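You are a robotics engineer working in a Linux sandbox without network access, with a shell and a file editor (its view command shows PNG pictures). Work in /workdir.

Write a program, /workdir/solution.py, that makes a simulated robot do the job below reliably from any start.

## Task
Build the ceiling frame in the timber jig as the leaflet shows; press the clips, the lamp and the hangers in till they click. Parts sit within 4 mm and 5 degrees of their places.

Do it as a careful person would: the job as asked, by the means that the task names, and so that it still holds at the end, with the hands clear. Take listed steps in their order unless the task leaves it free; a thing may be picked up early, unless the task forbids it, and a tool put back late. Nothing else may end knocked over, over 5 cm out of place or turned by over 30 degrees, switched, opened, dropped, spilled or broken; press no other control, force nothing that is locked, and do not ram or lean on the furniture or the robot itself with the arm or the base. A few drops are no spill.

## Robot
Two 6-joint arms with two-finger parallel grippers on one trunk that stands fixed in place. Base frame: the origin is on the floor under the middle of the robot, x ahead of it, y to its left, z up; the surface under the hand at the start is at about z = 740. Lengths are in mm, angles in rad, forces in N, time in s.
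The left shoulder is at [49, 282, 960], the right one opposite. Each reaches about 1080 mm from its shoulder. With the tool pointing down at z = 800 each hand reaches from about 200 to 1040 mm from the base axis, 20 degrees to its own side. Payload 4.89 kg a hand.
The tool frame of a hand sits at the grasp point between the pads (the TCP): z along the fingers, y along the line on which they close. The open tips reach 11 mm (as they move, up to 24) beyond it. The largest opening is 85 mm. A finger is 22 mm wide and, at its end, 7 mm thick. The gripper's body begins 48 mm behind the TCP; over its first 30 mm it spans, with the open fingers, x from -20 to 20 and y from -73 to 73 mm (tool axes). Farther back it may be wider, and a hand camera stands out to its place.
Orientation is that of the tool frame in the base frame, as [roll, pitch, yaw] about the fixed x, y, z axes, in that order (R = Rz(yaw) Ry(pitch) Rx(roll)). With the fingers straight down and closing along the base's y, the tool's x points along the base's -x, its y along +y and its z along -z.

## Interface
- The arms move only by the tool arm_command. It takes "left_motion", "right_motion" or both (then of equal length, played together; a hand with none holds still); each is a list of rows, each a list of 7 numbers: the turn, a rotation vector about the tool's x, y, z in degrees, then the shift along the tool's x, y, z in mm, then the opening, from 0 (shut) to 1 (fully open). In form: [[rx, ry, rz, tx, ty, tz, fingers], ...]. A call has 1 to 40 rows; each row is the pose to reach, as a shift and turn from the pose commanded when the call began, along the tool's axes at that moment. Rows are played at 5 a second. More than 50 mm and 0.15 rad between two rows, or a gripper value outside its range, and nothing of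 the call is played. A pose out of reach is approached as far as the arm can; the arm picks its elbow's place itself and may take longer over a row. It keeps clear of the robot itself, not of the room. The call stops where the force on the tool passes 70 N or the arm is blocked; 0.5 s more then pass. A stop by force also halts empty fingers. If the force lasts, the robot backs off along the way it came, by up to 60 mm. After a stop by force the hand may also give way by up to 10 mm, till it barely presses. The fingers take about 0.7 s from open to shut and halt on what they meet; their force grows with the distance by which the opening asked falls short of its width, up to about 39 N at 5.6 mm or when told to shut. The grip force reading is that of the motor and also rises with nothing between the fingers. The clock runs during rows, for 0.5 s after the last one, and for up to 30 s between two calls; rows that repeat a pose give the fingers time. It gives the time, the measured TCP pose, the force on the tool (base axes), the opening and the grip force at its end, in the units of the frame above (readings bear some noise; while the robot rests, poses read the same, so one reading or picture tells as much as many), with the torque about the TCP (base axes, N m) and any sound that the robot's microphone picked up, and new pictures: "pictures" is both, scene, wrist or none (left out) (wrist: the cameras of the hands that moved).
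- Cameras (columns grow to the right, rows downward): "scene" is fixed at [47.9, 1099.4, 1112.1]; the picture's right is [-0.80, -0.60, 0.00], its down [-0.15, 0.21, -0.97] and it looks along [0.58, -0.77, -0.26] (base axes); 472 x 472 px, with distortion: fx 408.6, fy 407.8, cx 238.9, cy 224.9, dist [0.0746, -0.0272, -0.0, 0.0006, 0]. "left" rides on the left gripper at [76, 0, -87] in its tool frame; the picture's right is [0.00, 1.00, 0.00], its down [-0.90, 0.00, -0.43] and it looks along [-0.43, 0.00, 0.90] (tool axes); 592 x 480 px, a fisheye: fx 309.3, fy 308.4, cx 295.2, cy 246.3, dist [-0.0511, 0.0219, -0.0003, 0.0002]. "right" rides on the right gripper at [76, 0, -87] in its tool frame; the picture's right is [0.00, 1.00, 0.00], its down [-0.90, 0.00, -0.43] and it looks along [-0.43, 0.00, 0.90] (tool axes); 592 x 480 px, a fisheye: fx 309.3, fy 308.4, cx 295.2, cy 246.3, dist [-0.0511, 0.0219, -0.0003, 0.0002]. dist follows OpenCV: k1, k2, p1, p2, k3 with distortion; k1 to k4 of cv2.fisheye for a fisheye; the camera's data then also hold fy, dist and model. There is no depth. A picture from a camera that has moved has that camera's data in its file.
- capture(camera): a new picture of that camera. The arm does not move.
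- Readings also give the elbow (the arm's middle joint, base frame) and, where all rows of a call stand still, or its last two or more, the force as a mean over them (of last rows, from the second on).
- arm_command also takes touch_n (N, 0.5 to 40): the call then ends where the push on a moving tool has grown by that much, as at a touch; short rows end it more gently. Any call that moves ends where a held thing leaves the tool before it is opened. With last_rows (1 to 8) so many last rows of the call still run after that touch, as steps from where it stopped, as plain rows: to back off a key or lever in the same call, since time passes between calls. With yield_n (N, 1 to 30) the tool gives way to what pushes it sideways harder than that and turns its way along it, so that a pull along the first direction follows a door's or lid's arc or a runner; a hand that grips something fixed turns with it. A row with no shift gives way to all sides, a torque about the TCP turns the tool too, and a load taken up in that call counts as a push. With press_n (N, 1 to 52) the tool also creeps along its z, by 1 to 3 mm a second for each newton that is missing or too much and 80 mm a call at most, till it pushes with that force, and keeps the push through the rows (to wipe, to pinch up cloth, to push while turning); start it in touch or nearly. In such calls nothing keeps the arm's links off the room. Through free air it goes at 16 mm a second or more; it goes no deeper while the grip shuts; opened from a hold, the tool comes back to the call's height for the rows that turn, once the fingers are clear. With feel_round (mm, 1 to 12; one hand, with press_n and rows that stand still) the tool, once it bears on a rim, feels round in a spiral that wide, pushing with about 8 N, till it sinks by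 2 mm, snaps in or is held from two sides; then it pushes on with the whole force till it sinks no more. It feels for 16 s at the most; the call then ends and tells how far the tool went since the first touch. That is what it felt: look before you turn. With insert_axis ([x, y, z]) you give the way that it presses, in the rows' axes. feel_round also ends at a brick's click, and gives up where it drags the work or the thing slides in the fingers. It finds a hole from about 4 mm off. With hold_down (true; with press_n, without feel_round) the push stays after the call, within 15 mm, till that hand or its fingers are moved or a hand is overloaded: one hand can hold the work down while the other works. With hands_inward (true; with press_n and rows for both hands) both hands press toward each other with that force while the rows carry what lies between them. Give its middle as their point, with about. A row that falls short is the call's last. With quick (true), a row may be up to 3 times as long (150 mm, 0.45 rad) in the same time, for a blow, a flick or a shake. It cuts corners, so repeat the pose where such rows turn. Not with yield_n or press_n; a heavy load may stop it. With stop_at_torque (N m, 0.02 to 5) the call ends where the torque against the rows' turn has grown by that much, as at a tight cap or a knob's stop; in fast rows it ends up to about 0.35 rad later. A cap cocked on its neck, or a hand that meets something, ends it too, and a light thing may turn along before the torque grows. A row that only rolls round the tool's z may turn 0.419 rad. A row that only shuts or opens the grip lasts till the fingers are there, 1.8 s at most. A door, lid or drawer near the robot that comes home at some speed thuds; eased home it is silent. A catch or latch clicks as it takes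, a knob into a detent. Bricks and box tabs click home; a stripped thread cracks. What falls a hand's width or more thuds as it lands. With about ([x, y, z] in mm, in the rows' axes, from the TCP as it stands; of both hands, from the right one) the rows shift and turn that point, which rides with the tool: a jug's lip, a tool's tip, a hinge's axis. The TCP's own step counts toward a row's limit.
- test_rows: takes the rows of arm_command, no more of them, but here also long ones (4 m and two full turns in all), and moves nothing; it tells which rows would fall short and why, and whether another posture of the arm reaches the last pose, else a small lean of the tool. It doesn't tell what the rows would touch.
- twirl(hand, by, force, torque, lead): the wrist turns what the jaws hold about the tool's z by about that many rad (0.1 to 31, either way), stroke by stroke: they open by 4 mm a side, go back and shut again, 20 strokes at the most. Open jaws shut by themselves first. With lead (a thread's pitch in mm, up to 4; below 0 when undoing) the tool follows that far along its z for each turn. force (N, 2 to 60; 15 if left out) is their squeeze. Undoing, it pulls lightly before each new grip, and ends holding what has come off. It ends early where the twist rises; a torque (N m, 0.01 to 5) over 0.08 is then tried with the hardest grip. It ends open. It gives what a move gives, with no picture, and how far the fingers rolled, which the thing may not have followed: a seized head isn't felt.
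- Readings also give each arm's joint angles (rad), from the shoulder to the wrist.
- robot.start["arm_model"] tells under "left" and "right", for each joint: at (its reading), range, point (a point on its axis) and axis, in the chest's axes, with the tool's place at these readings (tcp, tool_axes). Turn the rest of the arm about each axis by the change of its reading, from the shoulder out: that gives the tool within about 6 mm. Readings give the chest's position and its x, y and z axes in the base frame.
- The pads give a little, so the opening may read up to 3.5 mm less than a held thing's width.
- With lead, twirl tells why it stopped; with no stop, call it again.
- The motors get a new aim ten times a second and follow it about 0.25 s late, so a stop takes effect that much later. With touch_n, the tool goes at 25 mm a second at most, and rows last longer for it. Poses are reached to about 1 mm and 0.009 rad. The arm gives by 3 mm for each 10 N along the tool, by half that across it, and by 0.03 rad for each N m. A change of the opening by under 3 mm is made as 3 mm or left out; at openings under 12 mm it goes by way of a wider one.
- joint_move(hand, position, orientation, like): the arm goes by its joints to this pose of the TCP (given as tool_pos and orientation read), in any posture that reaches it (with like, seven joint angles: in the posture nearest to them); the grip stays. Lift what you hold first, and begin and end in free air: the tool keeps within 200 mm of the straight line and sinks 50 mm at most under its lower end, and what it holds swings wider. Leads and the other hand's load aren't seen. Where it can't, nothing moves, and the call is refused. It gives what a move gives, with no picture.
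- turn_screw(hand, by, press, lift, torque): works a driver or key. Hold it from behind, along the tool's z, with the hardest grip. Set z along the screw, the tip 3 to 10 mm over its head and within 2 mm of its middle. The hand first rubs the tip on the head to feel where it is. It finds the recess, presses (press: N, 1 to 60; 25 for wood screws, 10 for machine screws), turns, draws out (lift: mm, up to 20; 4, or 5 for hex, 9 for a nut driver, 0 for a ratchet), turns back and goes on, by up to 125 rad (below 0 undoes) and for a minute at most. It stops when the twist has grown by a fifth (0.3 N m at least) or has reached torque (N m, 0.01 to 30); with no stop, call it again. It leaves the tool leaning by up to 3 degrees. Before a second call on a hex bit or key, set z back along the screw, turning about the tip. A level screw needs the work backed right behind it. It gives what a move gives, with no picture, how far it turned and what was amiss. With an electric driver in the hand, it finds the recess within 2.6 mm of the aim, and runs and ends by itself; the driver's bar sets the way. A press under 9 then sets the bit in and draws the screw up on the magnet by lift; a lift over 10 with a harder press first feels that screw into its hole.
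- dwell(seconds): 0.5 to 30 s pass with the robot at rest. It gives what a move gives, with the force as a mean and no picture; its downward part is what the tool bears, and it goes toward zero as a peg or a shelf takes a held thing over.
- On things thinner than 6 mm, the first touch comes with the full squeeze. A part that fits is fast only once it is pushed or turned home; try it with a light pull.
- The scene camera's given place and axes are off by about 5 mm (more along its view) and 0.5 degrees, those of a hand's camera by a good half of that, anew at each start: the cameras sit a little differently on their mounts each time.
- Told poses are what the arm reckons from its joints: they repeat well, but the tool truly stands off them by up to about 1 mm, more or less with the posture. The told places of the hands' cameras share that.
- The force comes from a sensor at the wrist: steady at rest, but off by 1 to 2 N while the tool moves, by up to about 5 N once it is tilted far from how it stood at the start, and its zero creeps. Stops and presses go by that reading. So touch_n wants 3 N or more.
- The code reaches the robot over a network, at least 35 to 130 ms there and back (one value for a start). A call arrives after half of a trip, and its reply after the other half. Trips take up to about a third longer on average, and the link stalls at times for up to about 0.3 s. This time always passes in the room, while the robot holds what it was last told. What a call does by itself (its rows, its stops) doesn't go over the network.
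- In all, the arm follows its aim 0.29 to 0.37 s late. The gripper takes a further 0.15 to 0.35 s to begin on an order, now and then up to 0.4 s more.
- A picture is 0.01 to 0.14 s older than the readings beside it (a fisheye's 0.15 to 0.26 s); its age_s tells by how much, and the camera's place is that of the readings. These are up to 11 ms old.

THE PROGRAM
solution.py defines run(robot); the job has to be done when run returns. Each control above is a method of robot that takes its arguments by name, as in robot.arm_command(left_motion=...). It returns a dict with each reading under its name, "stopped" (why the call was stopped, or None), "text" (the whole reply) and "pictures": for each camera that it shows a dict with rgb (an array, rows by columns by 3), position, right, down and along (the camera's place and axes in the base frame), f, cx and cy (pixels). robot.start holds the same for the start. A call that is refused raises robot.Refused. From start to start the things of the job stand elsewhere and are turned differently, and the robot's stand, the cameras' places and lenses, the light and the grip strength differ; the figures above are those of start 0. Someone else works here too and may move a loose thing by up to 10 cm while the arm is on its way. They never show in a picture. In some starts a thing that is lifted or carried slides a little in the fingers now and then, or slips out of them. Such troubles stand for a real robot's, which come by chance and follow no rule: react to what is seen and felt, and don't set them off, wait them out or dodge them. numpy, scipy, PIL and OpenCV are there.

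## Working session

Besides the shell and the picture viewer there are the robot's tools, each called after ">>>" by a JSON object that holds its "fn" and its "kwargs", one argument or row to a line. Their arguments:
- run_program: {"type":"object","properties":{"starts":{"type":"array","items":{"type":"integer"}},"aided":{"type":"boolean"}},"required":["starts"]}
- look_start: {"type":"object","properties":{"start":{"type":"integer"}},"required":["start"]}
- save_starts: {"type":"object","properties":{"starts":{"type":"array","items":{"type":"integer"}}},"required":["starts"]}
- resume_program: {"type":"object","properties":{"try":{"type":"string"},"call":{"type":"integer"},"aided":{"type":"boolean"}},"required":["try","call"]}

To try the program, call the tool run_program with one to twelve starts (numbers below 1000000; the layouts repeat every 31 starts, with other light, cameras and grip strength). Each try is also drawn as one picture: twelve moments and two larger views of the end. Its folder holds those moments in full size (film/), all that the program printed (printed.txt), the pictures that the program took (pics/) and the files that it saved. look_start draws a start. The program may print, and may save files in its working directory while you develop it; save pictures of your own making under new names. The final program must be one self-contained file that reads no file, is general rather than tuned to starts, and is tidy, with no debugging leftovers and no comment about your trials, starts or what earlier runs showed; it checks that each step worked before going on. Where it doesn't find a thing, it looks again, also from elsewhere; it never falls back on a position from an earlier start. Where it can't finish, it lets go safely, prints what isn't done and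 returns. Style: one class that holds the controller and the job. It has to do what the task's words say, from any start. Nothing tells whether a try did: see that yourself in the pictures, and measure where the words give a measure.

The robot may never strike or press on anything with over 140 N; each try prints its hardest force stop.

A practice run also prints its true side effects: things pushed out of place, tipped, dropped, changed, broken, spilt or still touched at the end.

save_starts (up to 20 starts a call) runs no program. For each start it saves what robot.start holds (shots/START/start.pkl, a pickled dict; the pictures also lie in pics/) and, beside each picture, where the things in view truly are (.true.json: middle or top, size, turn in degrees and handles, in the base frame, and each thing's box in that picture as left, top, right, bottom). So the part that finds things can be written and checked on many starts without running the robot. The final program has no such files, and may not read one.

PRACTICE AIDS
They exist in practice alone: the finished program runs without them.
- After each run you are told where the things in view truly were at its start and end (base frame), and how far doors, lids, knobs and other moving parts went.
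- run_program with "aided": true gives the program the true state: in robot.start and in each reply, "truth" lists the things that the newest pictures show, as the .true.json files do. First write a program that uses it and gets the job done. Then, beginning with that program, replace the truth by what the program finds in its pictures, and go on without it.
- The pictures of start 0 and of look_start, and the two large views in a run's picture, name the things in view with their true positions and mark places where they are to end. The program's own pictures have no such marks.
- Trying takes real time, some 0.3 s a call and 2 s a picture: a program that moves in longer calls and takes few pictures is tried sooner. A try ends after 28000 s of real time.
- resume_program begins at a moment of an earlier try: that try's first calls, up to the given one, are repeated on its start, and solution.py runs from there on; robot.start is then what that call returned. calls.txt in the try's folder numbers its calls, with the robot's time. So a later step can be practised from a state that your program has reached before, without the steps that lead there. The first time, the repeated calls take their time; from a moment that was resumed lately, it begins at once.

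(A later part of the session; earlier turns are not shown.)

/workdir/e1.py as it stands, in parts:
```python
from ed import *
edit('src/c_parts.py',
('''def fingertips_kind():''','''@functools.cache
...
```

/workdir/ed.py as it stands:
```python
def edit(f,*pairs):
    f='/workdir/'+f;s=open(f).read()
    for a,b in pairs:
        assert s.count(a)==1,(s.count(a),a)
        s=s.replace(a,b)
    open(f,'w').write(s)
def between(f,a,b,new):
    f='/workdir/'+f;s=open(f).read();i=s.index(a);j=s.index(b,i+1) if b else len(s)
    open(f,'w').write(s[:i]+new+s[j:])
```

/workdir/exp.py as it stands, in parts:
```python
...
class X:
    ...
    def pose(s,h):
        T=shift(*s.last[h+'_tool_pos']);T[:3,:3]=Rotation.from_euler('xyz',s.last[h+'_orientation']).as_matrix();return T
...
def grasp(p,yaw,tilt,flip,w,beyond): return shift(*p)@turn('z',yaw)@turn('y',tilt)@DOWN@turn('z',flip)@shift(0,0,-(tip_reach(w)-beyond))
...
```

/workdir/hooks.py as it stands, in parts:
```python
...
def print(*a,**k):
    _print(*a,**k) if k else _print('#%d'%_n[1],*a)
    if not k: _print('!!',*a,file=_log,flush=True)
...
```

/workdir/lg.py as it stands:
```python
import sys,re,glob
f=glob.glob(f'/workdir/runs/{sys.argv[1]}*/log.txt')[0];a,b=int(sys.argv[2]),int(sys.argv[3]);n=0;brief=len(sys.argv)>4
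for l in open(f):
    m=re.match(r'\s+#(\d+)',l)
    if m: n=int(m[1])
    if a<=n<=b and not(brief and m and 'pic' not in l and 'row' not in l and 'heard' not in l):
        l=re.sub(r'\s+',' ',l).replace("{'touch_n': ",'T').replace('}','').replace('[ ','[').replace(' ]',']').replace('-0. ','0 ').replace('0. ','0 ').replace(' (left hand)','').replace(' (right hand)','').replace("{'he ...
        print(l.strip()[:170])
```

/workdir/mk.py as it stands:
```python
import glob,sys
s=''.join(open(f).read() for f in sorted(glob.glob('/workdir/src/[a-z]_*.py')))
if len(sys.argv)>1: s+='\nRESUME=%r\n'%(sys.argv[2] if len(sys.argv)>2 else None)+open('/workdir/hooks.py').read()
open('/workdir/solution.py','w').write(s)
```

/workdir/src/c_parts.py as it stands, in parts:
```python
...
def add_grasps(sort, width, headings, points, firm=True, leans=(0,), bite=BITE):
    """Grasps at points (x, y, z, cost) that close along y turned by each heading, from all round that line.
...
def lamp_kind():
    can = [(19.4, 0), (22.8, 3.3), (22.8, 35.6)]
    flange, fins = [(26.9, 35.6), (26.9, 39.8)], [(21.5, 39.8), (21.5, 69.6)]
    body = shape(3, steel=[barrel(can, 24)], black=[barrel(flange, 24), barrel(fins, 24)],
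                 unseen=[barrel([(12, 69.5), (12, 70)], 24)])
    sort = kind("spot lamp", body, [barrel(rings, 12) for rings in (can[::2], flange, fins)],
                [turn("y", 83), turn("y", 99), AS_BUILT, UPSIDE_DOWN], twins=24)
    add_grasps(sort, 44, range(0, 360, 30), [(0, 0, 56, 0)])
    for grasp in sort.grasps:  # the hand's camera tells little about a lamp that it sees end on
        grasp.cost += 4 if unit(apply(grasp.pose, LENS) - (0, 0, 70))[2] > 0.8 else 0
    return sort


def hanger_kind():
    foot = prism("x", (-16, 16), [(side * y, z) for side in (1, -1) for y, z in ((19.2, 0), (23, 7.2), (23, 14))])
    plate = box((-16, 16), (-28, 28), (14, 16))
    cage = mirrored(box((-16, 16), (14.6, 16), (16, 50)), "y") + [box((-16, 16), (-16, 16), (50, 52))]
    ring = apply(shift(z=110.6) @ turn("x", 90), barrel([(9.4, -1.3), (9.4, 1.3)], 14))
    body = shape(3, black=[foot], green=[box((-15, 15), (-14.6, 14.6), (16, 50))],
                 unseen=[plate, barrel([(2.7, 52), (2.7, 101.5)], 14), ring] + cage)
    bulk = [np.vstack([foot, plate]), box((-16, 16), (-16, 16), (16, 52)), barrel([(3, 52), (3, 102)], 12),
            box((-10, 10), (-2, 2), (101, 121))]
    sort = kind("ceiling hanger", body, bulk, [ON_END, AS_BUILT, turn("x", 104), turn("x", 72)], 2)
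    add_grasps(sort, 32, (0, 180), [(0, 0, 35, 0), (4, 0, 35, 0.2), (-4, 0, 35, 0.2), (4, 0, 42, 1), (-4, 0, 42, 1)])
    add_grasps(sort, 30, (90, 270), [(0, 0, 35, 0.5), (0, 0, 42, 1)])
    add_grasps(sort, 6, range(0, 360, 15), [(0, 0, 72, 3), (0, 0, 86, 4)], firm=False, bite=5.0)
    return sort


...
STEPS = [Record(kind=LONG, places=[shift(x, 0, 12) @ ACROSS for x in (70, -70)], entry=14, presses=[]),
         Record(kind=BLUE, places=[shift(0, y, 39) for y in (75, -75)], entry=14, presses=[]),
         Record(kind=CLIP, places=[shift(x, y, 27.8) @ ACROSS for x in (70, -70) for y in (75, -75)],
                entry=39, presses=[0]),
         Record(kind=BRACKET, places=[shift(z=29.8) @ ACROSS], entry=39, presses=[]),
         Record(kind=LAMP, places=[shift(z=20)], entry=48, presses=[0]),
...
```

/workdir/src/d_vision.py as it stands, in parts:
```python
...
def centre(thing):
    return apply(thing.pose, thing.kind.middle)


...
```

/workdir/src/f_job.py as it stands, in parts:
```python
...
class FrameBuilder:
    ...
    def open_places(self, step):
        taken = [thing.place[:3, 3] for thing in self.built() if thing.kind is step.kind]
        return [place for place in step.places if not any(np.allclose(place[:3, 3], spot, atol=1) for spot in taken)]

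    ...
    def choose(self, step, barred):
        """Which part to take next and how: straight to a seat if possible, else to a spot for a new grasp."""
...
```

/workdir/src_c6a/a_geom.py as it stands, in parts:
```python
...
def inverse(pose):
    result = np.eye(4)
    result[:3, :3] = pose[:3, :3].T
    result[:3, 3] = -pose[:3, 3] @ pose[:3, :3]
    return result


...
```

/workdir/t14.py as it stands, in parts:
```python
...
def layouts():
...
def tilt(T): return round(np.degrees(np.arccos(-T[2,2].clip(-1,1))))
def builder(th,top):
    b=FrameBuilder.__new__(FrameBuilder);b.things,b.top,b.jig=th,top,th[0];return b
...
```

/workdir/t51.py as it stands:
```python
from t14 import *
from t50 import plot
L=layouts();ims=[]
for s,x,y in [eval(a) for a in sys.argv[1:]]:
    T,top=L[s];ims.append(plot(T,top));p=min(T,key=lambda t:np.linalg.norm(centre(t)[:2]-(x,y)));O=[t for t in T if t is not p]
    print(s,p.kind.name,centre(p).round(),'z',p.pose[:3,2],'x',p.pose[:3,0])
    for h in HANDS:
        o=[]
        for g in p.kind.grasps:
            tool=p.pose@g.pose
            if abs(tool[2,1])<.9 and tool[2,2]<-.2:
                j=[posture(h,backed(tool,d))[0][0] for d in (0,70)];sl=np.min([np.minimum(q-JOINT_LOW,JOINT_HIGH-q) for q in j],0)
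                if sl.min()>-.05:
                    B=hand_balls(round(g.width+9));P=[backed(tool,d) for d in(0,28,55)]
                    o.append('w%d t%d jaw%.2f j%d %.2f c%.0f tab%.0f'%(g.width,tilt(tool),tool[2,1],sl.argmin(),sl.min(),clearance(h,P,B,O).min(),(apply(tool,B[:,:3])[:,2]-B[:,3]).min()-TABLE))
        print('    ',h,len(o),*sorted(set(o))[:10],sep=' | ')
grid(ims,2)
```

```bash
cd /workdir && python lg.py 016_start83 248 255; python lg.py 016_start83 264 274;  python lg.py 016_start92 210 250 | grep -v "pic\|jig"
```

```text
#248 t552 l 38 [395.3 591.7 1073.6] F [0.9 -0.3 -0.3] w 42.4
#249 t554 l 3 [399.3 620.2 1059.8] F [0.4 -0.3 0.] w 42.4
#250 t560 r 28 [992.9 -145.6 826.7] F [-1.2 0.3 1.4] w 14.8
#251 pic 58
fit ceilin [-2.1 1.6 0 0 0 0.1] e0.82 c0.97 sh1.00
#252 t561 r 1 [990.5 -143.1 818.2] F [-0.8 0.2 1.5] w 14.8
#253 t564 r 5 T6 [990.6 -142.8 772.3] F [-0.8 0.6 1.7] w 14.8
#254 t565 r 1 [990.6 -142.7 772.3] F [-0.2 0.7 2.] w 6.0
#255 t566 r 2 [990.7 -142.8 822.9] F [-0.8 0.3 0.8] w 0.0 row 2: the held thing left the tool
!! ceiling hanger: the part slipped out of the fingers; looking again
#264 t614 r 18 [995.7 -147.9 827.7] F [-0.8 0.2 1.7] w 15.1
#265 pic 62
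fit ceilin [-2.9 -0.1 0 0 0 0.4] e0.80 c1.00 sh1.00
#266 t615 r 1 [993.8 -147. 817.6] F [-0.7 0.3 1.9] w 15.1
#267 t618 r 5 T6 [993.6 -147.1 773.1] F [-0.8 0.4 1.9] w 15.1
#268 t619 r 1 [993.6 -147.1 772.9] F [-0.8 0.7 2.2] w 6.0
#269 t620 r 2 [993.2 -146.4 822.4] F [-0.5 0.5 -0.1] w 6.0
#270 pic 63
HELD true [13.2 0.2 26.5] mine [10.3 0 25.5] tilt 90 90 yaw -22.0 163
#271 t628 r 32 [671.9 -240.5 811.7] F [1.8 -0.6 -3.2] w 6.0
#272 pic 64
HELD true [12.5 -0.5 26.3] mine [10.3 0 25.5] tilt 90 90 yaw 153.0 -13
#273 t629 r 1 [672.1 -239.4 790.9] F [1.4 0.2 -2.4] w 5.5
#274 t630 r 10 T4 [671.7 -239.6 787.8] F [1.4 -0.5 -2.5] w 0.0 row 1: the held thing left the tool
!! ceiling hanger: the part slipped out of the fingers; looking again
#210 t485 r 2 [684.5 38.8 876.6] F [0.8 1.6 0.8] w 53.6
fit spot l [1.4 1. 0 0 0 0.] e0.58 c0.85 sh0.79
* seated [1.4 1. 0 0 0 0.] 0.58
== ceiling hanger direct left cost 5.0 from [594.6 478.5 756.] to [684.8 -24.4 792.3] tilt 45,45
#212 t494 r 24 [400.1 -619.2 1064.3] F [0.1 1. 0.3] w 53.6
#213 t499 l 23 [595.9 492.8 821.4] F [-0.4 1.4 -2.4] w 56.4
fit ceilin [-2.1 0.6 0 0 0 -0.5] e0.93 c0.85 sh0.87
#215 t500 l 1 [594.9 490.9 811.5] F [0.2 0.8 -2.7] w 56.4
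#216 t503 l 5 T6 [595.8 490.8 766.1] F [-0.3 1.4 -3.3] w 56.4
#217 t504 l 1 [595.8 490.8 766.2] F [-0.7 1.6 -2.9] w 32.0
#218 t506 l 2 [595.6 491.1 815.4] F [0.4 0.9 -3.9] w 32.0
inhand [-1.2 -1.7 0.4 0 -0.1 -0.4] e0.93
HELD true [-14.6 -0.4 -1.3] mine [-18.6 -1.5 -2.6] tilt 90 90 yaw 77.0 -42
#220 t508 l 38 [579.2 345.6 836.3] F [0.1 1.2 -3.1] w 0.0 row 6: the held thing left the tool
!! ceiling hanger: the part slipped out of the fingers; looking again
#221 t510 l 1 [579.2 345.2 836.5] F [0.2 1.6 -2.9] w 10.0
#222 t511 l 2 [579.3 345.1 891.2] F [0.5 1.3 -3.5] w 10.0
#223 t515 l 17 [584.4 378.3 923.2] F [0 -1.5 0.5] w 84.8
#225 t520 l 19 [575.4 331.3 929.8] F [-0.1 -0.5 -0.9] w 84.8
#227 t526 l 18 [568.3 283.2 922.5] F [0.4 1.1 -1.5] w 84.8
* askew (array([566.3, 402.4, 757.5]), array([-1., -0., 0.]), np.float64(0.8180002410984822), np.float64(0.8607873419180737)) [np.float64(0.7271494676450053)]
relocated True [566.3 402.4 757.5] [-1. 0 0.] true [([567.0, 403.0, 756.0], 90)]
== ceiling hanger direct left cost 5.3 from [566.3 402.4 757.5] to [684.8 -24.4 792.3] tilt 45,45
#229 t558 l 28 [568.4 417.5 822.6] F [0.1 0.9 -3.1] w 56.0
fit ceilin [1.6 2.1 -0.7 0 0 -0.1] e0.87 c0.96 sh0.87
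#231 t559 l 1 [567.1 414.6 813.1] F [0.1 1.4 -2.3] w 56.0
#232 t562 l 5 T6 [567.1 414.4 766.] F [0 1.5 -3.7] w 56.0
#233 t563 l 1 [567.2 414.3 766.1] F [-0.5 1.5 -3.] w 32.0
#234 t565 l 7 T12 [567.1 414.5 795.8] F [0.4 0.8 -3.8] w 32.0
#235 t566 l 2 [567.4 414.8 846.3] F [0.8 1.4 -4.3] w 32.0
inhand [-1.4 -1.6 2.2 -0.2 0.4 0.1] e0.93
HELD true [-15. -0.2 -0.4] mine [-18.3 -1.7 -1.3] tilt 90 90 yaw 12.0 -180
#237 t576 l 38 [670.2 -23.3 880.4] F [-1.3 0.9 -1.7] w 32.0
#238 t577 l 3 [673.6 -23. 878.8] F [-0.9 0.3 -1.8] w 32.0
inhand [1.6 1.9 0.2 0 0.5 0.1] e0.94
HELD true [-15.3 -1. -0.5] mine [-16.9 0.1 -1.] tilt 1 1 yaw -180.0 0
#240 t579 l 1 [672.4 -24.7 870.9] F [-0.8 -0.1 -1.2] w 32.0
#241 t580 l 3 T6 [673.6 -24.1 860.1] F [-1.2 0.4 -1.9] w 32.0
#242 t583 l 9 T6 [672.8 -25.2 842.3] F [-1. -0.1 0.8] w 32.0 row 9: touch
* touch [-0.1 -0.7 1.2]
#243 t585 l 6 [673.4 -24.7 840.6] F [0.5 1.1 16.6] w 32.0 'snap'
#244 t586 l 3 [673.5 -24.7 840.6] F [1.2 1.5 -0.7] w 32.0
#245 t587 l 1 [672.7 -25.2 839.9] F [-1.5 0.6 -1.3] w 42.4
#246 t588 l 2 [673.1 -23.8 895.6] F [-1.1 0.4 -1.3] w 42.4
#247 t590 l 2 [672.7 -23.9 895.5] F [-1.4 0.1 -0.9] w 42.4
fit ceilin [-0.1 -0.6 0 0 0 0.1] e0.73 c0.64 sh1.00
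* seated [-0.1 -0.6 0 0 0 0.1] 0.73
== ceiling hanger RELAY right cost 7.0 from [843.7 -152.8 756.] to [560.1 -240 756.] tilt 0,0
#249 t604 l 36 [401.3 619.6 1062.4] F [0 -0.5 -0.6] w 42.4
#250 t609 r 22 [863.4 -167.9 825.1] F [0.2 0.5 0.6] w 56.8
```

```bash
cd /workdir && export OMP_NUM_THREADS=1 OPENBLAS_NUM_THREADS=1 && python - <<'EOF'
from ed import *
edit('src/c_parts.py',('''    add_grasps(sort, 6, range(0, 360, 15), [(0, 0, 72, 3), (0, 0, 86, 4)], firm=False, bite=5.0)
''','''    add_grasps(sort, 6, range(0, 360, 15), [(0, 0, 72, 3), (0, 0, 86, 4)], firm=False)
    add_grasps(sort, 6, range(0, 360, 15), [(0, 0, 72, 9), (0, 0, 86, 10)], firm=False, bite=5.5)
'''))
EOF
cat t14.py; (timeout 550 python t14.py 0 > o1 2>&1 &); timeout 550 python t14.py 1 > o2 2>&1; sleep 5; cat o1 o2 | cut -c1-220
```

```text
from dv2 import *
exec(open('src/f_job.py').read())
import os
def layouts():
    L={}
    for f in glob.glob('v/found*.pkl'):
        th=[Record(kind=KINDS[n],pose=p,place=None) for n,p in pickle.load(open(f,'rb'))];J=th[0].pose
        if len(th)==14: L[int(f[7:-4])]=th,np.array([[-1,0,J[0,3]-216],[1,0,-J[0,3]-484],[0,1,-J[1,3]-650],[0,-1,J[1,3]-650]])
    for d in sorted(glob.glob('runs/01[3-9]_*')+glob.glob('runs/0[2-9]*')):
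        f=sorted(glob.glob(d+'/state*.pkl'))
        if f and int(f[0][-7:-4])<40: st=pickle.load(open(f[0],'rb'));L[int(d.split('start')[1].split('_')[0])%31]=things_of(st),st['top']
    return L
def tilt(T): return round(np.degrees(np.arccos(-T[2,2].clip(-1,1))))
def builder(th,top):
    b=FrameBuilder.__new__(FrameBuilder);b.things,b.top,b.jig=th,top,th[0];return b
if __name__=='__main__':
  L=layouts();print({k.name[:6]:len(k.grasps) for k in KINDS.values()},'lacking',sorted(set(range(31))-set(L)))
  for s in sorted(L)[int(sys.argv[1])::2] if len(sys.argv)==2 else map(int,sys.argv[2:]):
    b=builder(*L[s]);o=[];t0=time.time()
    for st in STEPS:
        n=0
        while b.open_places(st):
            p=b.choose(st,[]);n+=1
            if p is None or n>9:
                q=[t for t in b.things if t.kind is st.kind and t.place is None][0];o.append(st.kind.name[:3]+':FAIL'+str(centre(q).round()));q.place=b.open_places(st)[0];q.pose=b.jig.pose@q.place;continue
            if p.cost>10 or not p.direct: o.append(f'{st.kind.name[:2]}:{"" if p.direct else "R"}{p.hand[0]}{p.cost:.0f}/{tilt(p.part.pose@p.grasp.pose)},{tilt(p.end@p.grasp.pose)}'+('rod' if not p.grasp.firm else ''))
            p.part.pose=p.end
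            if p.direct: p.part.place=inverse(b.jig.pose)@p.end
    print(s,'%.0fs'%(time.time()-t0),*o,flush=True)
{'jig': 0, 'leafle': 0, 'long c': 462, 'blue-e': 468, 'cross ': 308, 'lamp b': 144, 'spot l': 180, 'ceilin': 1096} lacking []
0 33s lo:Rl8/0,0
2 66s sp:Rr8/22,22 ce:Rr20/15,15rod
4 20s cr:Rr14/15,15
6 25s
8 27s ce:Rr7/0,0
10 27s ce:Rr10/30,30
12 50s ce:Rr7/0,0 ce:Rl7/15,15
14 180s cr:Rr15/30,30 ce:Rl8/15,15 ce:Rr20/15,15rod
{'jig': 0, 'leafle': 0, 'long c': 462, 'blue-e': 468, 'cross ': 308, 'lamp b': 144, 'spot l': 180, 'ceilin': 1096} lacking []
1 27s
3 28s
5 38s ce:Rl10/0,0rod
7 28s
9 41s ce:Rl7/0,0
11 25s sp:r16/36,60
13 49s ce:Rr7/0,0 ce:Rl9/30,30
15 89s cr:Rr5/0,0 ce:Rl20/15,15rod ce:Rr23/33,60rod
17 43s ce:Rl7/0,0
19 127s sp:Rr8/22,22 ce:Rl7/15,15 ce:Rl29/33,33rod
21 31s ce:Rr18/30,30rod
```

```bash
cd /workdir && export OMP_NUM_THREADS=1 OPENBLAS_NUM_THREADS=1 && cat > t62.py <<'EOF'
from t14 import *
L=layouts()
for s in map(int,sys.argv[1:]):
    b=builder(*L[s]);o=[];t0=time.time()
    for st in STEPS[:-1]:
        for t,pl in zip([t for t in b.things if t.kind is st.kind],st.places): t.place=pl;t.pose=b.jig.pose@pl
    st=STEPS[-1]
    while b.open_places(st):
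        p=b.choose(st,[])
        if p is None: o.append('FAIL');break
        o.append(f'{"" if p.direct else "R"}{p.hand[0]}{p.cost:.0f}/{tilt(p.part.pose@p.grasp.pose)},{tilt(p.end@p.grasp.pose)} g{p.grasp.cost} w{p.grasp.width} {centre(p.part)[:2].round()} up{p.end[2,2]:.0f}')
        p.part.pose=p.end
        if p.direct: p.part.place=inverse(b.jig.pose)@p.end
    print(s,'%.0fs'%(time.time()-t0),*o,sep=' | ',flush=True)
EOF
(timeout 560 python t62.py 2 14 16 18 20 24 28 30 > o1 2>&1 &); timeout 560 python t62.py 15 19 21 23 25 27 29 22 26 > o2 2>&1; sleep 30; cat o1 o2 | cut -c1-250
```

```text
2 | 43s | l6/45,45 g0 w32 [1039.  385.] up1 | Rr20/15,15 g3 w6 [1017. -258.] up0 | r5/45,45 g0 w32 [ 710. -360.] up1
14 | 126s | Rl8/15,15 g0 w32 [1000.  496.] up0 | l5/45,45 g0 w32 [710. -90.] up1 | Rr20/15,15 g3 w6 [ 984. -104.] up0 | l5/45,45 g0 w32 [650. -30.] up1
16 | 101s | Rl9/30,30 g1 w32 [1103.  484.] up0 | r5/45,45 g0 w32 [ 710. -150.] up1 | Rr36/30,30 g9 w6 [1037. -179.] up0 | r5/45,45 g0 w32 [ 710. -330.] up1
15 | 50s | Rl20/15,15 g3 w6 [1006.  374.] up0 | l5/45,45 g0 w32 [710. -90.] up1 | Rr23/33,60 g9 w6 [1011.  -56.] up1 | l3/30,30 g0 w32 [ 770. -150.] up1
19 | 97s | Rl7/15,15 g0 w32 [987. 301.] up0 | r5/45,45 g0 w32 [ 710. -240.] up1 | Rl29/33,33 g10 w6 [980.  33.] up0 | r5/45,45 g0 w32 [ 650. -180.] up1
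21 | 11s | l5/45,45 g0 w32 [905. 498.] up1 | Rr18/30,30 g4 w6 [1022. -165.] up0 | r5/45,45 g0 w32 [ 650. -240.] up1
23 | 16s | l5/45,45 g0 w32 [904. 675.] up1 | Rr11/0,0 g3 w6 [881. -39.] up0 | r5/45,45 g0 w32 [ 710. -150.] up1
25 | 3s | r5/45,45 g0 w32 [ 880. -394.] up1 | l6/45,45 g0 w32 [976. 313.] up1
27 | 42s | r5/45,45 g0 w32 [ 753. -115.] up1 | Rl28/33,33 g10 w6 [1044.  659.] up0 | l5/45,45 g0 w32 [650. -30.] up1
29 | 13s | l5/45,45 g0 w32 [940. 668.] up1 | Rr10/30,30 g1 w32 [946.  19.] up0 | l5/45,45 g0 w32 [680. -90.] up1
22 | 7s | r9/45,45 g1 w32 [1070. -249.] up1 | Rl8/15,15 g0 w32 [1054.  342.] up0 | r5/45,45 g0 w32 [ 710. -300.] up1
26 | 10s | r5/45,45 g0 w32 [ 971. -174.] up1 | Rl7/15,15 g0 w32 [990. 542.] up0 | r5/45,45 g0 w32 [ 650. -150.] up1
```

```bash
cd /workdir && export OMP_NUM_THREADS=1 OPENBLAS_NUM_THREADS=1 && sleep 120; cat o1 | cut -c1-250; python mk.py dev && time python -c "import solution" && rm -f log.txt
```

```text
2 | 43s | l6/45,45 g0 w32 [1039.  385.] up1 | Rr20/15,15 g3 w6 [1017. -258.] up0 | r5/45,45 g0 w32 [ 710. -360.] up1
14 | 126s | Rl8/15,15 g0 w32 [1000.  496.] up0 | l5/45,45 g0 w32 [710. -90.] up1 | Rr20/15,15 g3 w6 [ 984. -104.] up0 | l5/45,45 g0 w32 [650. -30.] up1
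16 | 101s | Rl9/30,30 g1 w32 [1103.  484.] up0 | r5/45,45 g0 w32 [ 710. -150.] up1 | Rr36/30,30 g9 w6 [1037. -179.] up0 | r5/45,45 g0 w32 [ 710. -330.] up1
18 | 42s | l7/30,60 g0 w32 [1004.  307.] up1 | Rr20/15,15 g3 w6 [1022. -310.] up0 | l5/45,45 g0 w32 [650. 240.] up1
20 | 26s | Rl9/30,30 g1 w32 [1022.  577.] up0 | r5/45,45 g0 w32 [ 710. -150.] up1 | Rr13/15,15 g4 w6 [924. -22.] up0 | r5/45,45 g0 w32 [ 710. -150.] up1
24 | 2s | l5/45,45 g0 w32 [854. 472.] up1 | r5/45,45 g0 w32 [1019. -142.] up1
real	0m1.165s
user	0m1.093s
sys	0m0.036s
```

>>> {"fn": "run_program", "kwargs": {
  "starts": [78,81,89,77,121,64],
  "aided": true
}}

```text
start 78: the program ran to its end; ended at 745 s after 305 calls; force stops 0; side effects: none; picture: runs/017_start78/film.png
truly, at the start (base frame, mm): long channel middle [766.0, 378.0, 753.0], turned -1.0 degrees; blue-ended channel middle [827.0, 673.0, 753.0], turned -165.0 degrees; long channel middle [759.0, 495.0, 753.0], turned 10.0 degrees; blue-ended channel middle [753.0, -63.0, 753.0], turned -3.0 degrees; lamp bracket middle [906.0, -211.0, 753.0], turned -119.0 degrees; cross clip middle [637.0, -208.0, 760.0], turned 66.0 degrees; cross clip middle [753.0, -354.0, 760.0], turned -123.0 degrees; ceiling hanger middle [1104.0, 485.0, 756.0], turned -177.0 degrees; cross clip middle [747.0, -218.0, 760.0], turned -95.0 degrees; cross clip middle [652.0, -341.0, 760.0], turned -23.0 degrees; ceiling hanger middle [1038.0, -179.0, 756.0], turned 82.0 degrees; spot lamp middle [937.0, -349.0, 767.0], turned 50.0 degrees
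truly, at the end (base frame, mm): long channel middle [854.0, 150.0, 765.0], turned -90.0 degrees; blue-ended channel middle [784.0, 225.0, 792.0], turned 180.0 degrees; long channel middle [715.0, 150.0, 765.0], turned 90.0 degrees; blue-ended channel middle [784.0, 75.0, 792.0], turned 0.0 degrees; lamp bracket middle [784.0, 150.0, 783.0], turned -90.0 degrees; cross clip middle [715.0, 225.0, 788.0], turned 90.0 degrees; cross clip middle [854.0, 75.0, 788.0], turned -90.0 degrees; ceiling hanger middle [784.0, 75.0, 852.0], turned 180.0 degrees; cross clip middle [715.0, 75.0, 788.0], turned -90.0 degrees; cross clip middle [854.0, 225.0, 788.0], turned 90.0 degrees; ceiling hanger middle [784.0, 225.0, 852.0], turned -180.0 degrees; spot lamp middle [784.0, 150.0, 795.0], turned -132.0 degrees
#26 long channel: the grasp missed; looking again
#263 ceiling hanger: the part slipped out of the fingers; looking again

start 81: the program ran to its end; ended at 751 s after 323 calls; force stops 0; side effects: none; picture: runs/017_start81/film.png
truly, at the start (base frame, mm): long channel middle [782.0, 266.0, 753.0], turned -5.0 degrees; blue-ended channel middle [718.0, 572.0, 753.0], turned 27.0 degrees; long channel middle [774.0, 384.0, 753.0], turned 11.0 degrees; blue-ended channel middle [793.0, -179.0, 753.0], turned 179.0 degrees; lamp bracket middle [909.0, -289.0, 753.0], turned 99.0 degrees; cross clip middle [627.0, -263.0, 760.0], turned 1.0 degrees; cross clip middle [683.0, -374.0, 760.0], turned -77.0 degrees; ceiling hanger middle [990.0, 300.0, 756.0], turned -67.0 degrees; cross clip middle [613.0, -145.0, 760.0], turned 94.0 degrees; cross clip middle [862.0, -423.0, 760.0], turned 59.0 degrees; ceiling hanger middle [981.0, 32.0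, 756.0], turned 80.0 degrees; spot lamp middle [1037.0, -361.0, 767.0], turned -174.0 degrees
truly, at the end (base frame, mm): long channel middle [855.0, 50.0, 765.0], turned -90.0 degrees; blue-ended channel middle [785.0, 126.0, 792.0], turned 0.0 degrees; long channel middle [716.0, 51.0, 765.0], turned -90.0 degrees; blue-ended channel middle [785.0, -25.0, 792.0], turned 180.0 degrees; lamp bracket middle [787.0, 51.0, 783.0], turned -90.0 degrees; cross clip middle [855.0, 125.0, 788.0], turned -90.0 degrees; cross clip middle [855.0, -25.0, 788.0], turned -90.0 degrees; ceiling hanger middle [785.0, -25.0, 852.0], turned -180.0 degrees; cross clip middle [716.0, 126.0, 788.0], turned 90.0 degrees; cross clip middle [716.0, -24.0, 788.0], turned 90.0 degrees; ceiling hanger middle [785.0, 126.0, 852.0], turned 179.0 degrees; spot lamp middle [787.0, 51.0, 795.0], turned -157.0 degrees
#73 blue-ended channel: the part slipped out of the fingers; looking again

start 89: the program ran to its end; ended at 649 s after 285 calls; force stops 0; side effects: none; picture: runs/017_start89/film.png
truly, at the start (base frame, mm): long channel middle [824.0, 421.0, 753.0], turned -1.0 degrees; blue-ended channel middle [739.0, 666.0, 753.0], turned 160.0 degrees; long channel middle [757.0, 538.0, 753.0], turned 1.0 degrees; blue-ended channel middle [738.0, -22.0, 753.0], turned -1.0 degrees; lamp bracket middle [876.0, -116.0, 753.0], turned -89.0 degrees; cross clip middle [923.0, -232.0, 760.0], turned -10.0 degrees; cross clip middle [853.0, -345.0, 760.0], turned -49.0 degrees; ceiling hanger middle [1045.0, 658.0, 756.0], turned 135.0 degrees; cross clip middle [647.0, -342.0, 760.0], turned 129.0 degrees; cross clip middle [645.0, -192.0, 760.0], turned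 -94.0 degrees; ceiling hanger middle [752.0, -117.0, 756.0], turned -106.0 degrees; spot lamp middle [784.0, -218.0, 767.0], turned 125.0 degrees
truly, at the end (base frame, mm): long channel middle [855.0, 201.0, 765.0], turned -90.0 degrees; blue-ended channel middle [786.0, 276.0, 792.0], turned 180.0 degrees; long channel middle [715.0, 200.0, 765.0], turned 90.0 degrees; blue-ended channel middle [786.0, 126.0, 792.0], turned 0.0 degrees; lamp bracket middle [786.0, 202.0, 783.0], turned -90.0 degrees; cross clip middle [855.0, 126.0, 788.0], turned -90.0 degrees; cross clip middle [715.0, 125.0, 788.0], turned -90.0 degrees; ceiling hanger middle [786.0, 276.0, 852.0], turned -180.0 degrees; cross clip middle [855.0, 276.0, 788.0], turned -90.0 degrees; cross clip middle [715.0, 275.0, 788.0], turned -90.0 degrees; ceiling hanger middle [786.0, 126.0, 852.0], turned 180.0 degrees; spot lamp middle [786.0, 202.0, 795.0], turned -135.0 degrees
#66 blue-ended channel: the part slipped out of the fingers; looking again

start 77: the program ran to its end; ended at 673 s after 295 calls; force stops 0; side effects: none; picture: runs/017_start77/film.png
truly, at the start (base frame, mm): long channel middle [821.0, 370.0, 753.0], turned 0.0 degrees; blue-ended channel middle [814.0, 619.0, 753.0], turned -165.0 degrees; long channel middle [784.0, 460.0, 753.0], turned -1.0 degrees; blue-ended channel middle [768.0, -61.0, 753.0], turned -2.0 degrees; lamp bracket middle [905.0, -177.0, 753.0], turned -92.0 degrees; cross clip middle [763.0, -159.0, 760.0], turned -159.0 degrees; cross clip middle [706.0, -321.0, 760.0], turned -16.0 degrees; ceiling hanger middle [1004.0, 374.0, 756.0], turned 75.0 degrees; cross clip middle [928.0, -278.0, 760.0], turned -92.0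 degrees; cross clip middle [843.0, -278.0, 760.0], turned -73.0 degrees; ceiling hanger middle [1011.0, -56.0, 756.0], turned 78.0 degrees; spot lamp middle [928.0, -390.0, 767.0], turned -24.0 degrees
truly, at the end (base frame, mm): long channel middle [904.0, 150.0, 765.0], turned -90.0 degrees; blue-ended channel middle [835.0, 225.0, 792.0], turned 180.0 degrees; long channel middle [764.0, 150.0, 765.0], turned 90.0 degrees; blue-ended channel middle [834.0, 75.0, 792.0], turned 0.0 degrees; lamp bracket middle [833.0, 149.0, 783.0], turned -90.0 degrees; cross clip middle [764.0, 75.0, 788.0], turned -90.0 degrees; cross clip middle [904.0, 75.0, 788.0], turned 90.0 degrees; ceiling hanger middle [834.0, 75.0, 852.0], turned -180.0 degrees; cross clip middle [904.0, 225.0, 788.0], turned 90.0 degrees; cross clip middle [764.0, 225.0, 788.0], turned -90.0 degrees; ceiling hanger middle [835.0, 225.0, 852.0], turned -180.0 degrees; spot lamp middle [833.0, 149.0, 795.0], turned -137.0 degrees

start 121: the program ran to its end; ended at 508 s after 227 calls; force stops 0; side effects: none; picture: runs/017_start121/film.png
truly, at the start (base frame, mm): long channel middle [804.0, 409.0, 753.0], turned -2.0 degrees; blue-ended channel middle [712.0, 628.0, 753.0], turned 8.0 degrees; long channel middle [784.0, 512.0, 753.0], turned -2.0 degrees; blue-ended channel middle [770.0, -56.0, 753.0], turned -2.0 degrees; lamp bracket middle [907.0, -198.0, 753.0], turned 1.0 degrees; cross clip middle [655.0, -322.0, 760.0], turned 169.0 degrees; cross clip middle [707.0, -171.0, 760.0], turned 162.0 degrees; ceiling hanger middle [1083.0, 582.0, 756.0], turned 146.0 degrees; cross clip middle [900.0, -350.0, 760.0], turned -178.0 degrees; cross clip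 middle [815.0, -334.0, 760.0], turned -95.0 degrees; ceiling hanger middle [1039.0, -221.0, 756.0], turned -41.0 degrees; spot lamp middle [1018.0, -107.0, 767.0], turned 166.0 degrees
truly, at the end (base frame, mm): long channel middle [855.0, 200.0, 765.0], turned -90.0 degrees; blue-ended channel middle [786.0, 274.0, 792.0], turned 0.0 degrees; long channel middle [716.0, 200.0, 765.0], turned 90.0 degrees; blue-ended channel middle [786.0, 125.0, 792.0], turned 0.0 degrees; lamp bracket middle [785.0, 201.0, 783.0], turned 90.0 degrees; cross clip middle [715.0, 275.0, 788.0], turned 90.0 degrees; cross clip middle [855.0, 125.0, 788.0], turned 90.0 degrees; ceiling hanger middle [1083.0, 582.0, 756.0], turned 146.0 degrees; cross clip middle [855.0, 275.0, 788.0], turned -90.0 degrees; cross clip middle [716.0, 125.0, 788.0], turned -90.0 degrees; ceiling hanger middle [1039.0, -221.0, 756.0], turned -41.0 degrees; spot lamp middle [1018.0, -107.0, 767.0], turned 166.0 degrees
#43 long channel: the part slipped out of the fingers; looking again
#226 Stopped: a spot lamp could not be seated. Not done: spot lamp, ceiling hanger, ceiling hanger

start 64: the program ran to its end; ended at 645 s after 293 calls; force stops 0; side effects: none; picture: runs/017_start64/film.png
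truly, at the start (base frame, mm): long channel middle [777.0, 322.0, 753.0], turned -1.0 degrees; blue-ended channel middle [853.0, 595.0, 753.0], turned 105.0 degrees; long channel middle [759.0, 418.0, 753.0], turned -1.0 degrees; blue-ended channel middle [738.0, -122.0, 753.0], turned -1.0 degrees; lamp bracket middle [886.0, -267.0, 753.0], turned -112.0 degrees; cross clip middle [815.0, -438.0, 760.0], turned 12.0 degrees; cross clip middle [653.0, -207.0, 760.0], turned -19.0 degrees; ceiling hanger middle [1038.0, 385.0, 756.0], turned 177.0 degrees; cross clip middle [645.0, -309.0, 760.0], turned -75.0 degrees; cross clip middle [748.0, -279.0, 760.0], turned 67.0 degrees; ceiling hanger middle [1016.0, -258.0, 756.0], turned -55.0 degrees; spot lamp middle [934.0, -108.0, 767.0], turned 130.0 degrees
truly, at the end (base frame, mm): long channel middle [715.0, 99.0, 765.0], turned 90.0 degrees; blue-ended channel middle [785.0, 174.0, 792.0], turned -180.0 degrees; long channel middle [855.0, 99.0, 765.0], turned -90.0 degrees; blue-ended channel middle [784.0, 25.0, 792.0], turned 0.0 degrees; lamp bracket middle [785.0, 99.0, 783.0], turned -90.0 degrees; cross clip middle [715.0, 24.0, 788.0], turned 90.0 degrees; cross clip middle [715.0, 174.0, 788.0], turned 91.0 degrees; ceiling hanger middle [784.0, 25.0, 852.0], turned 180.0 degrees; cross clip middle [855.0, 174.0, 788.0], turned -90.0 degrees; cross clip middle [855.0, 24.0, 788.0], turned 90.0 degrees; ceiling hanger middle [785.0, 174.0, 852.0], turned 180.0 degrees; spot lamp middle [785.0, 99.0, 795.0], turned -143.0 degrees
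```

```bash
cd /workdir && export OMP_NUM_THREADS=1 OPENBLAS_NUM_THREADS=1 && python t51.py 28,1018,-107 | cut -c1-600; cat o1 | tail -2 | cut -c1-250; cat t50.py
```

```text
28 spot lamp [1017. -106.  767.] z [ 0.96 -0.24  0.12] x [ 0.12 -0.03 -0.99]
     | left | 0
     | right | 4 | w44 t37 jaw-0.50 j5 0.25 c-3 tab3 | w44 t37 jaw0.50 j2 0.36 c-3 tab3 | w44 t63 jaw-0.86 j2 0.33 c-15 tab-6 | w44 t63 jaw0.86 j2 0.33 c-15 tab-6
28 | 111s | Rl9/30,30 g1 w32 [1082.  583.] up0 | l5/45,45 g0 w32 [680. -90.] up1 | Rr28/33,33 g10 w6 [1040. -221.] up0 | l5/45,45 g0 w32 [680. -90.] up1
30 | 14s | l5/45,45 g0 w32 [595. 479.] up1 | Rr7/0,0 g0 w32 [ 844. -153.] up0 | r5/45,45 g0 w32 [ 620. -240.] up1
from dv2 import *
def last_state(run,n=-1):
    f=sorted(glob.glob(f'runs/{run}*/state*.pkl'))[n];st=pickle.load(open(f,'rb'));return things_of(st),st['top']
def plot(T,top,extra=()):
    im=np.full((560,900,3),255,np.uint8);P=lambda p:np.int32(np.c_[450-(p[:,1]-T[0].pose[1,3])*.65,560-(p[:,0]-500)*.65])
    for t in T:
        for q in t.kind.body.pieces: cv2.polylines(im,[cv2.convexHull(P(apply(t.pose,q)))],1,(0,0,0) if t.place is None else (160,160,160))
    return im
if __name__=='__main__':
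  ims=[]
  for run in sys.argv[1:]:
    T,top=last_state(run);ims.append(plot(T,top));print(run,'leaflet',centre(T[1]).round(),'yaw %.0f'%np.degrees(np.arctan2(T[1].pose[1,0],T[1].pose[0,0])))
    for p in [t for t in T if t.place is None and t.kind.grasps]:
        print(' ',p.kind.name,centre(p).round(),'rod',p.pose[:3,2],'x',p.pose[:3,0]);O=[t for t in T if t is not p]
        for h in HANDS:
            o=[]
            for g in p.kind.grasps:
                tool=p.pose@g.pose
                if abs(tool[2,1])<.7 and tool[2,2]<-.2 and g.cost==0:
                    j=[posture(h,backed(tool,d))[0][0] for d in (0,70)];sl=np.min([np.minimum(q-JOINT_LOW,JOINT_HIGH-q) for q in j],0)
                    if sl.min()>-.1 : o.append('%.0f:j%d %.2f c%.0f'%(np.degrees(np.arcsin(tool[:3,2]@p.pose[:3,2])),sl.argmin(),sl.min(),clearance(h,[backed(tool,d) for d in(0,28,55)],hand_balls(42),O).min()))
            print('    ',h,*o,sep=' | ')
  grid(ims,2)
```

View /workdir/v/a.png

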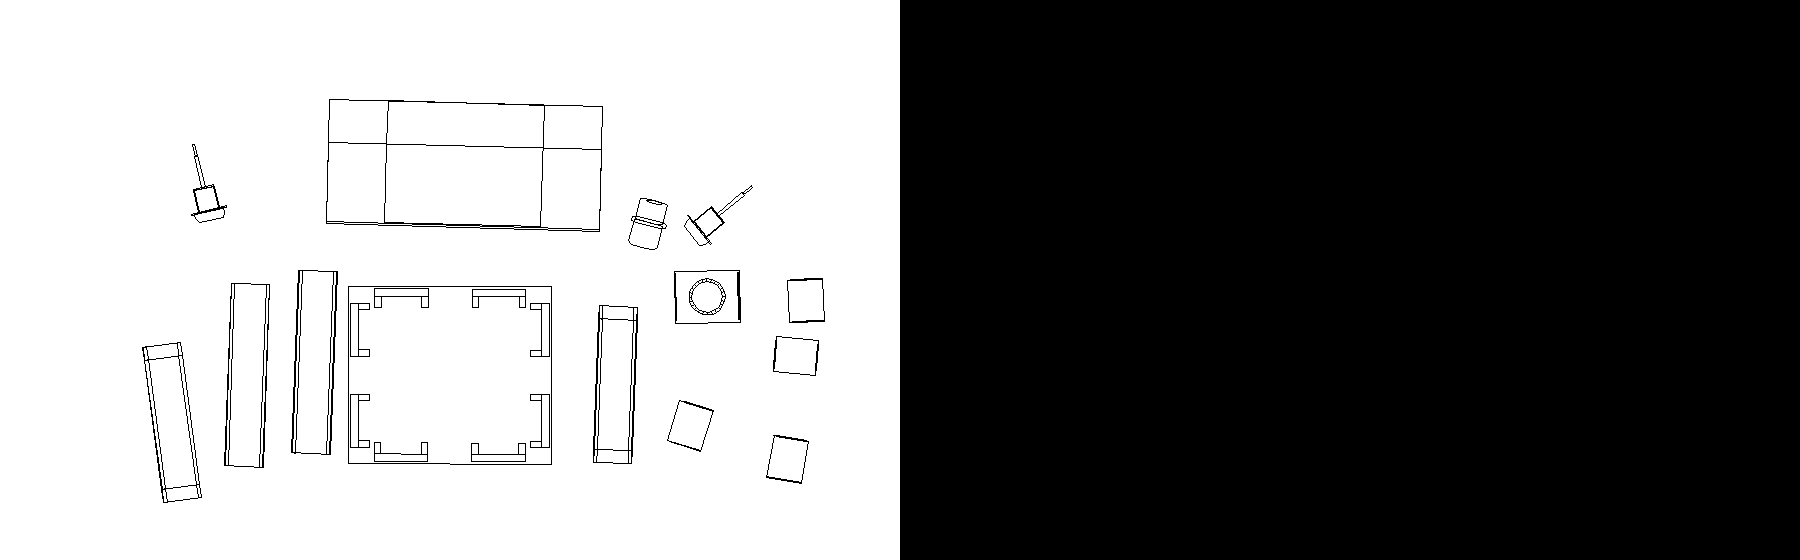

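```bash
cd /workdir && export OMP_NUM_THREADS=1 OPENBLAS_NUM_THREADS=1 && python - <<'EOF'
from ed import *
edit('src/c_parts.py',('''    add_grasps(sort, 44, range(0, 360, 30), [(0, 0, 56, 0)])
''','''    add_grasps(sort, 44, range(0, 360, 30), [(0, 0, 56, 0)])
    add_grasps(sort, 46, range(0, 360, 30), [(0, 0, 19, 4)], firm=False)
'''))
EOF
(timeout 570 python t14.py 0 28 16 18 20 22 24 > o1 2>&1 &); timeout 570 python t14.py 0 23 25 26 27 29 30 > o2 2>&1; sleep 100; cat o1 o2 | cut -c1-220; for s in 78 81 89 77 121 64; do echo $s; grep -B1 -A0 "moved\|relocated" runs/017_start$s/log.txt | grep relocated | cut -c1-150; done
```

```text
{'jig': 0, 'leafle': 0, 'long c': 462, 'blue-e': 468, 'cross ': 308, 'lamp b': 144, 'spot l': 360, 'ceilin': 1096} lacking []
28 164s sp:Rr13/37,37rod ce:Rl9/30,30 ce:Rr26/21,21rod
16 128s ce:Rl9/30,30 ce:Rr36/30,30rod
{'jig': 0, 'leafle': 0, 'long c': 462, 'blue-e': 468, 'cross ': 308, 'lamp b': 144, 'spot l': 360, 'ceilin': 1096} lacking []
23 37s ce:Rr11/0,0rod
25 26s sp:Rr7/7,7
26 33s ce:Rl7/15,15
27 78s cr:Rr5/0,0 ce:Rl28/33,33rod
29 37s sp:Rr7/7,7 ce:Rr10/30,30
30 36s sp:r16/36,60 ce:Rr7/0,0
78
   relocated True [693.1 514.  753.5] [ 0. -0.  1.] true [([694.0, 514.0, 753.0], 0)]
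   relocated True [1046.3 -184.6  756. ] [-1.  0. -0.] true [([1047.0, -184.0, 756.0], 90)]
81
   relocated True [717.8 572.3 753.5] [-0.  0.  1.] true [([717.0, 573.0, 753.0], 0)]
89
   relocated True [739.6 667.7 753.5] [0. 0. 1.] true [([739.0, 667.0, 753.0], 0)]
77
121
   relocated True [803.4 406.6 753.5] [-0. -0.  1.] true [([804.0, 407.0, 753.0], 0)]
64
```

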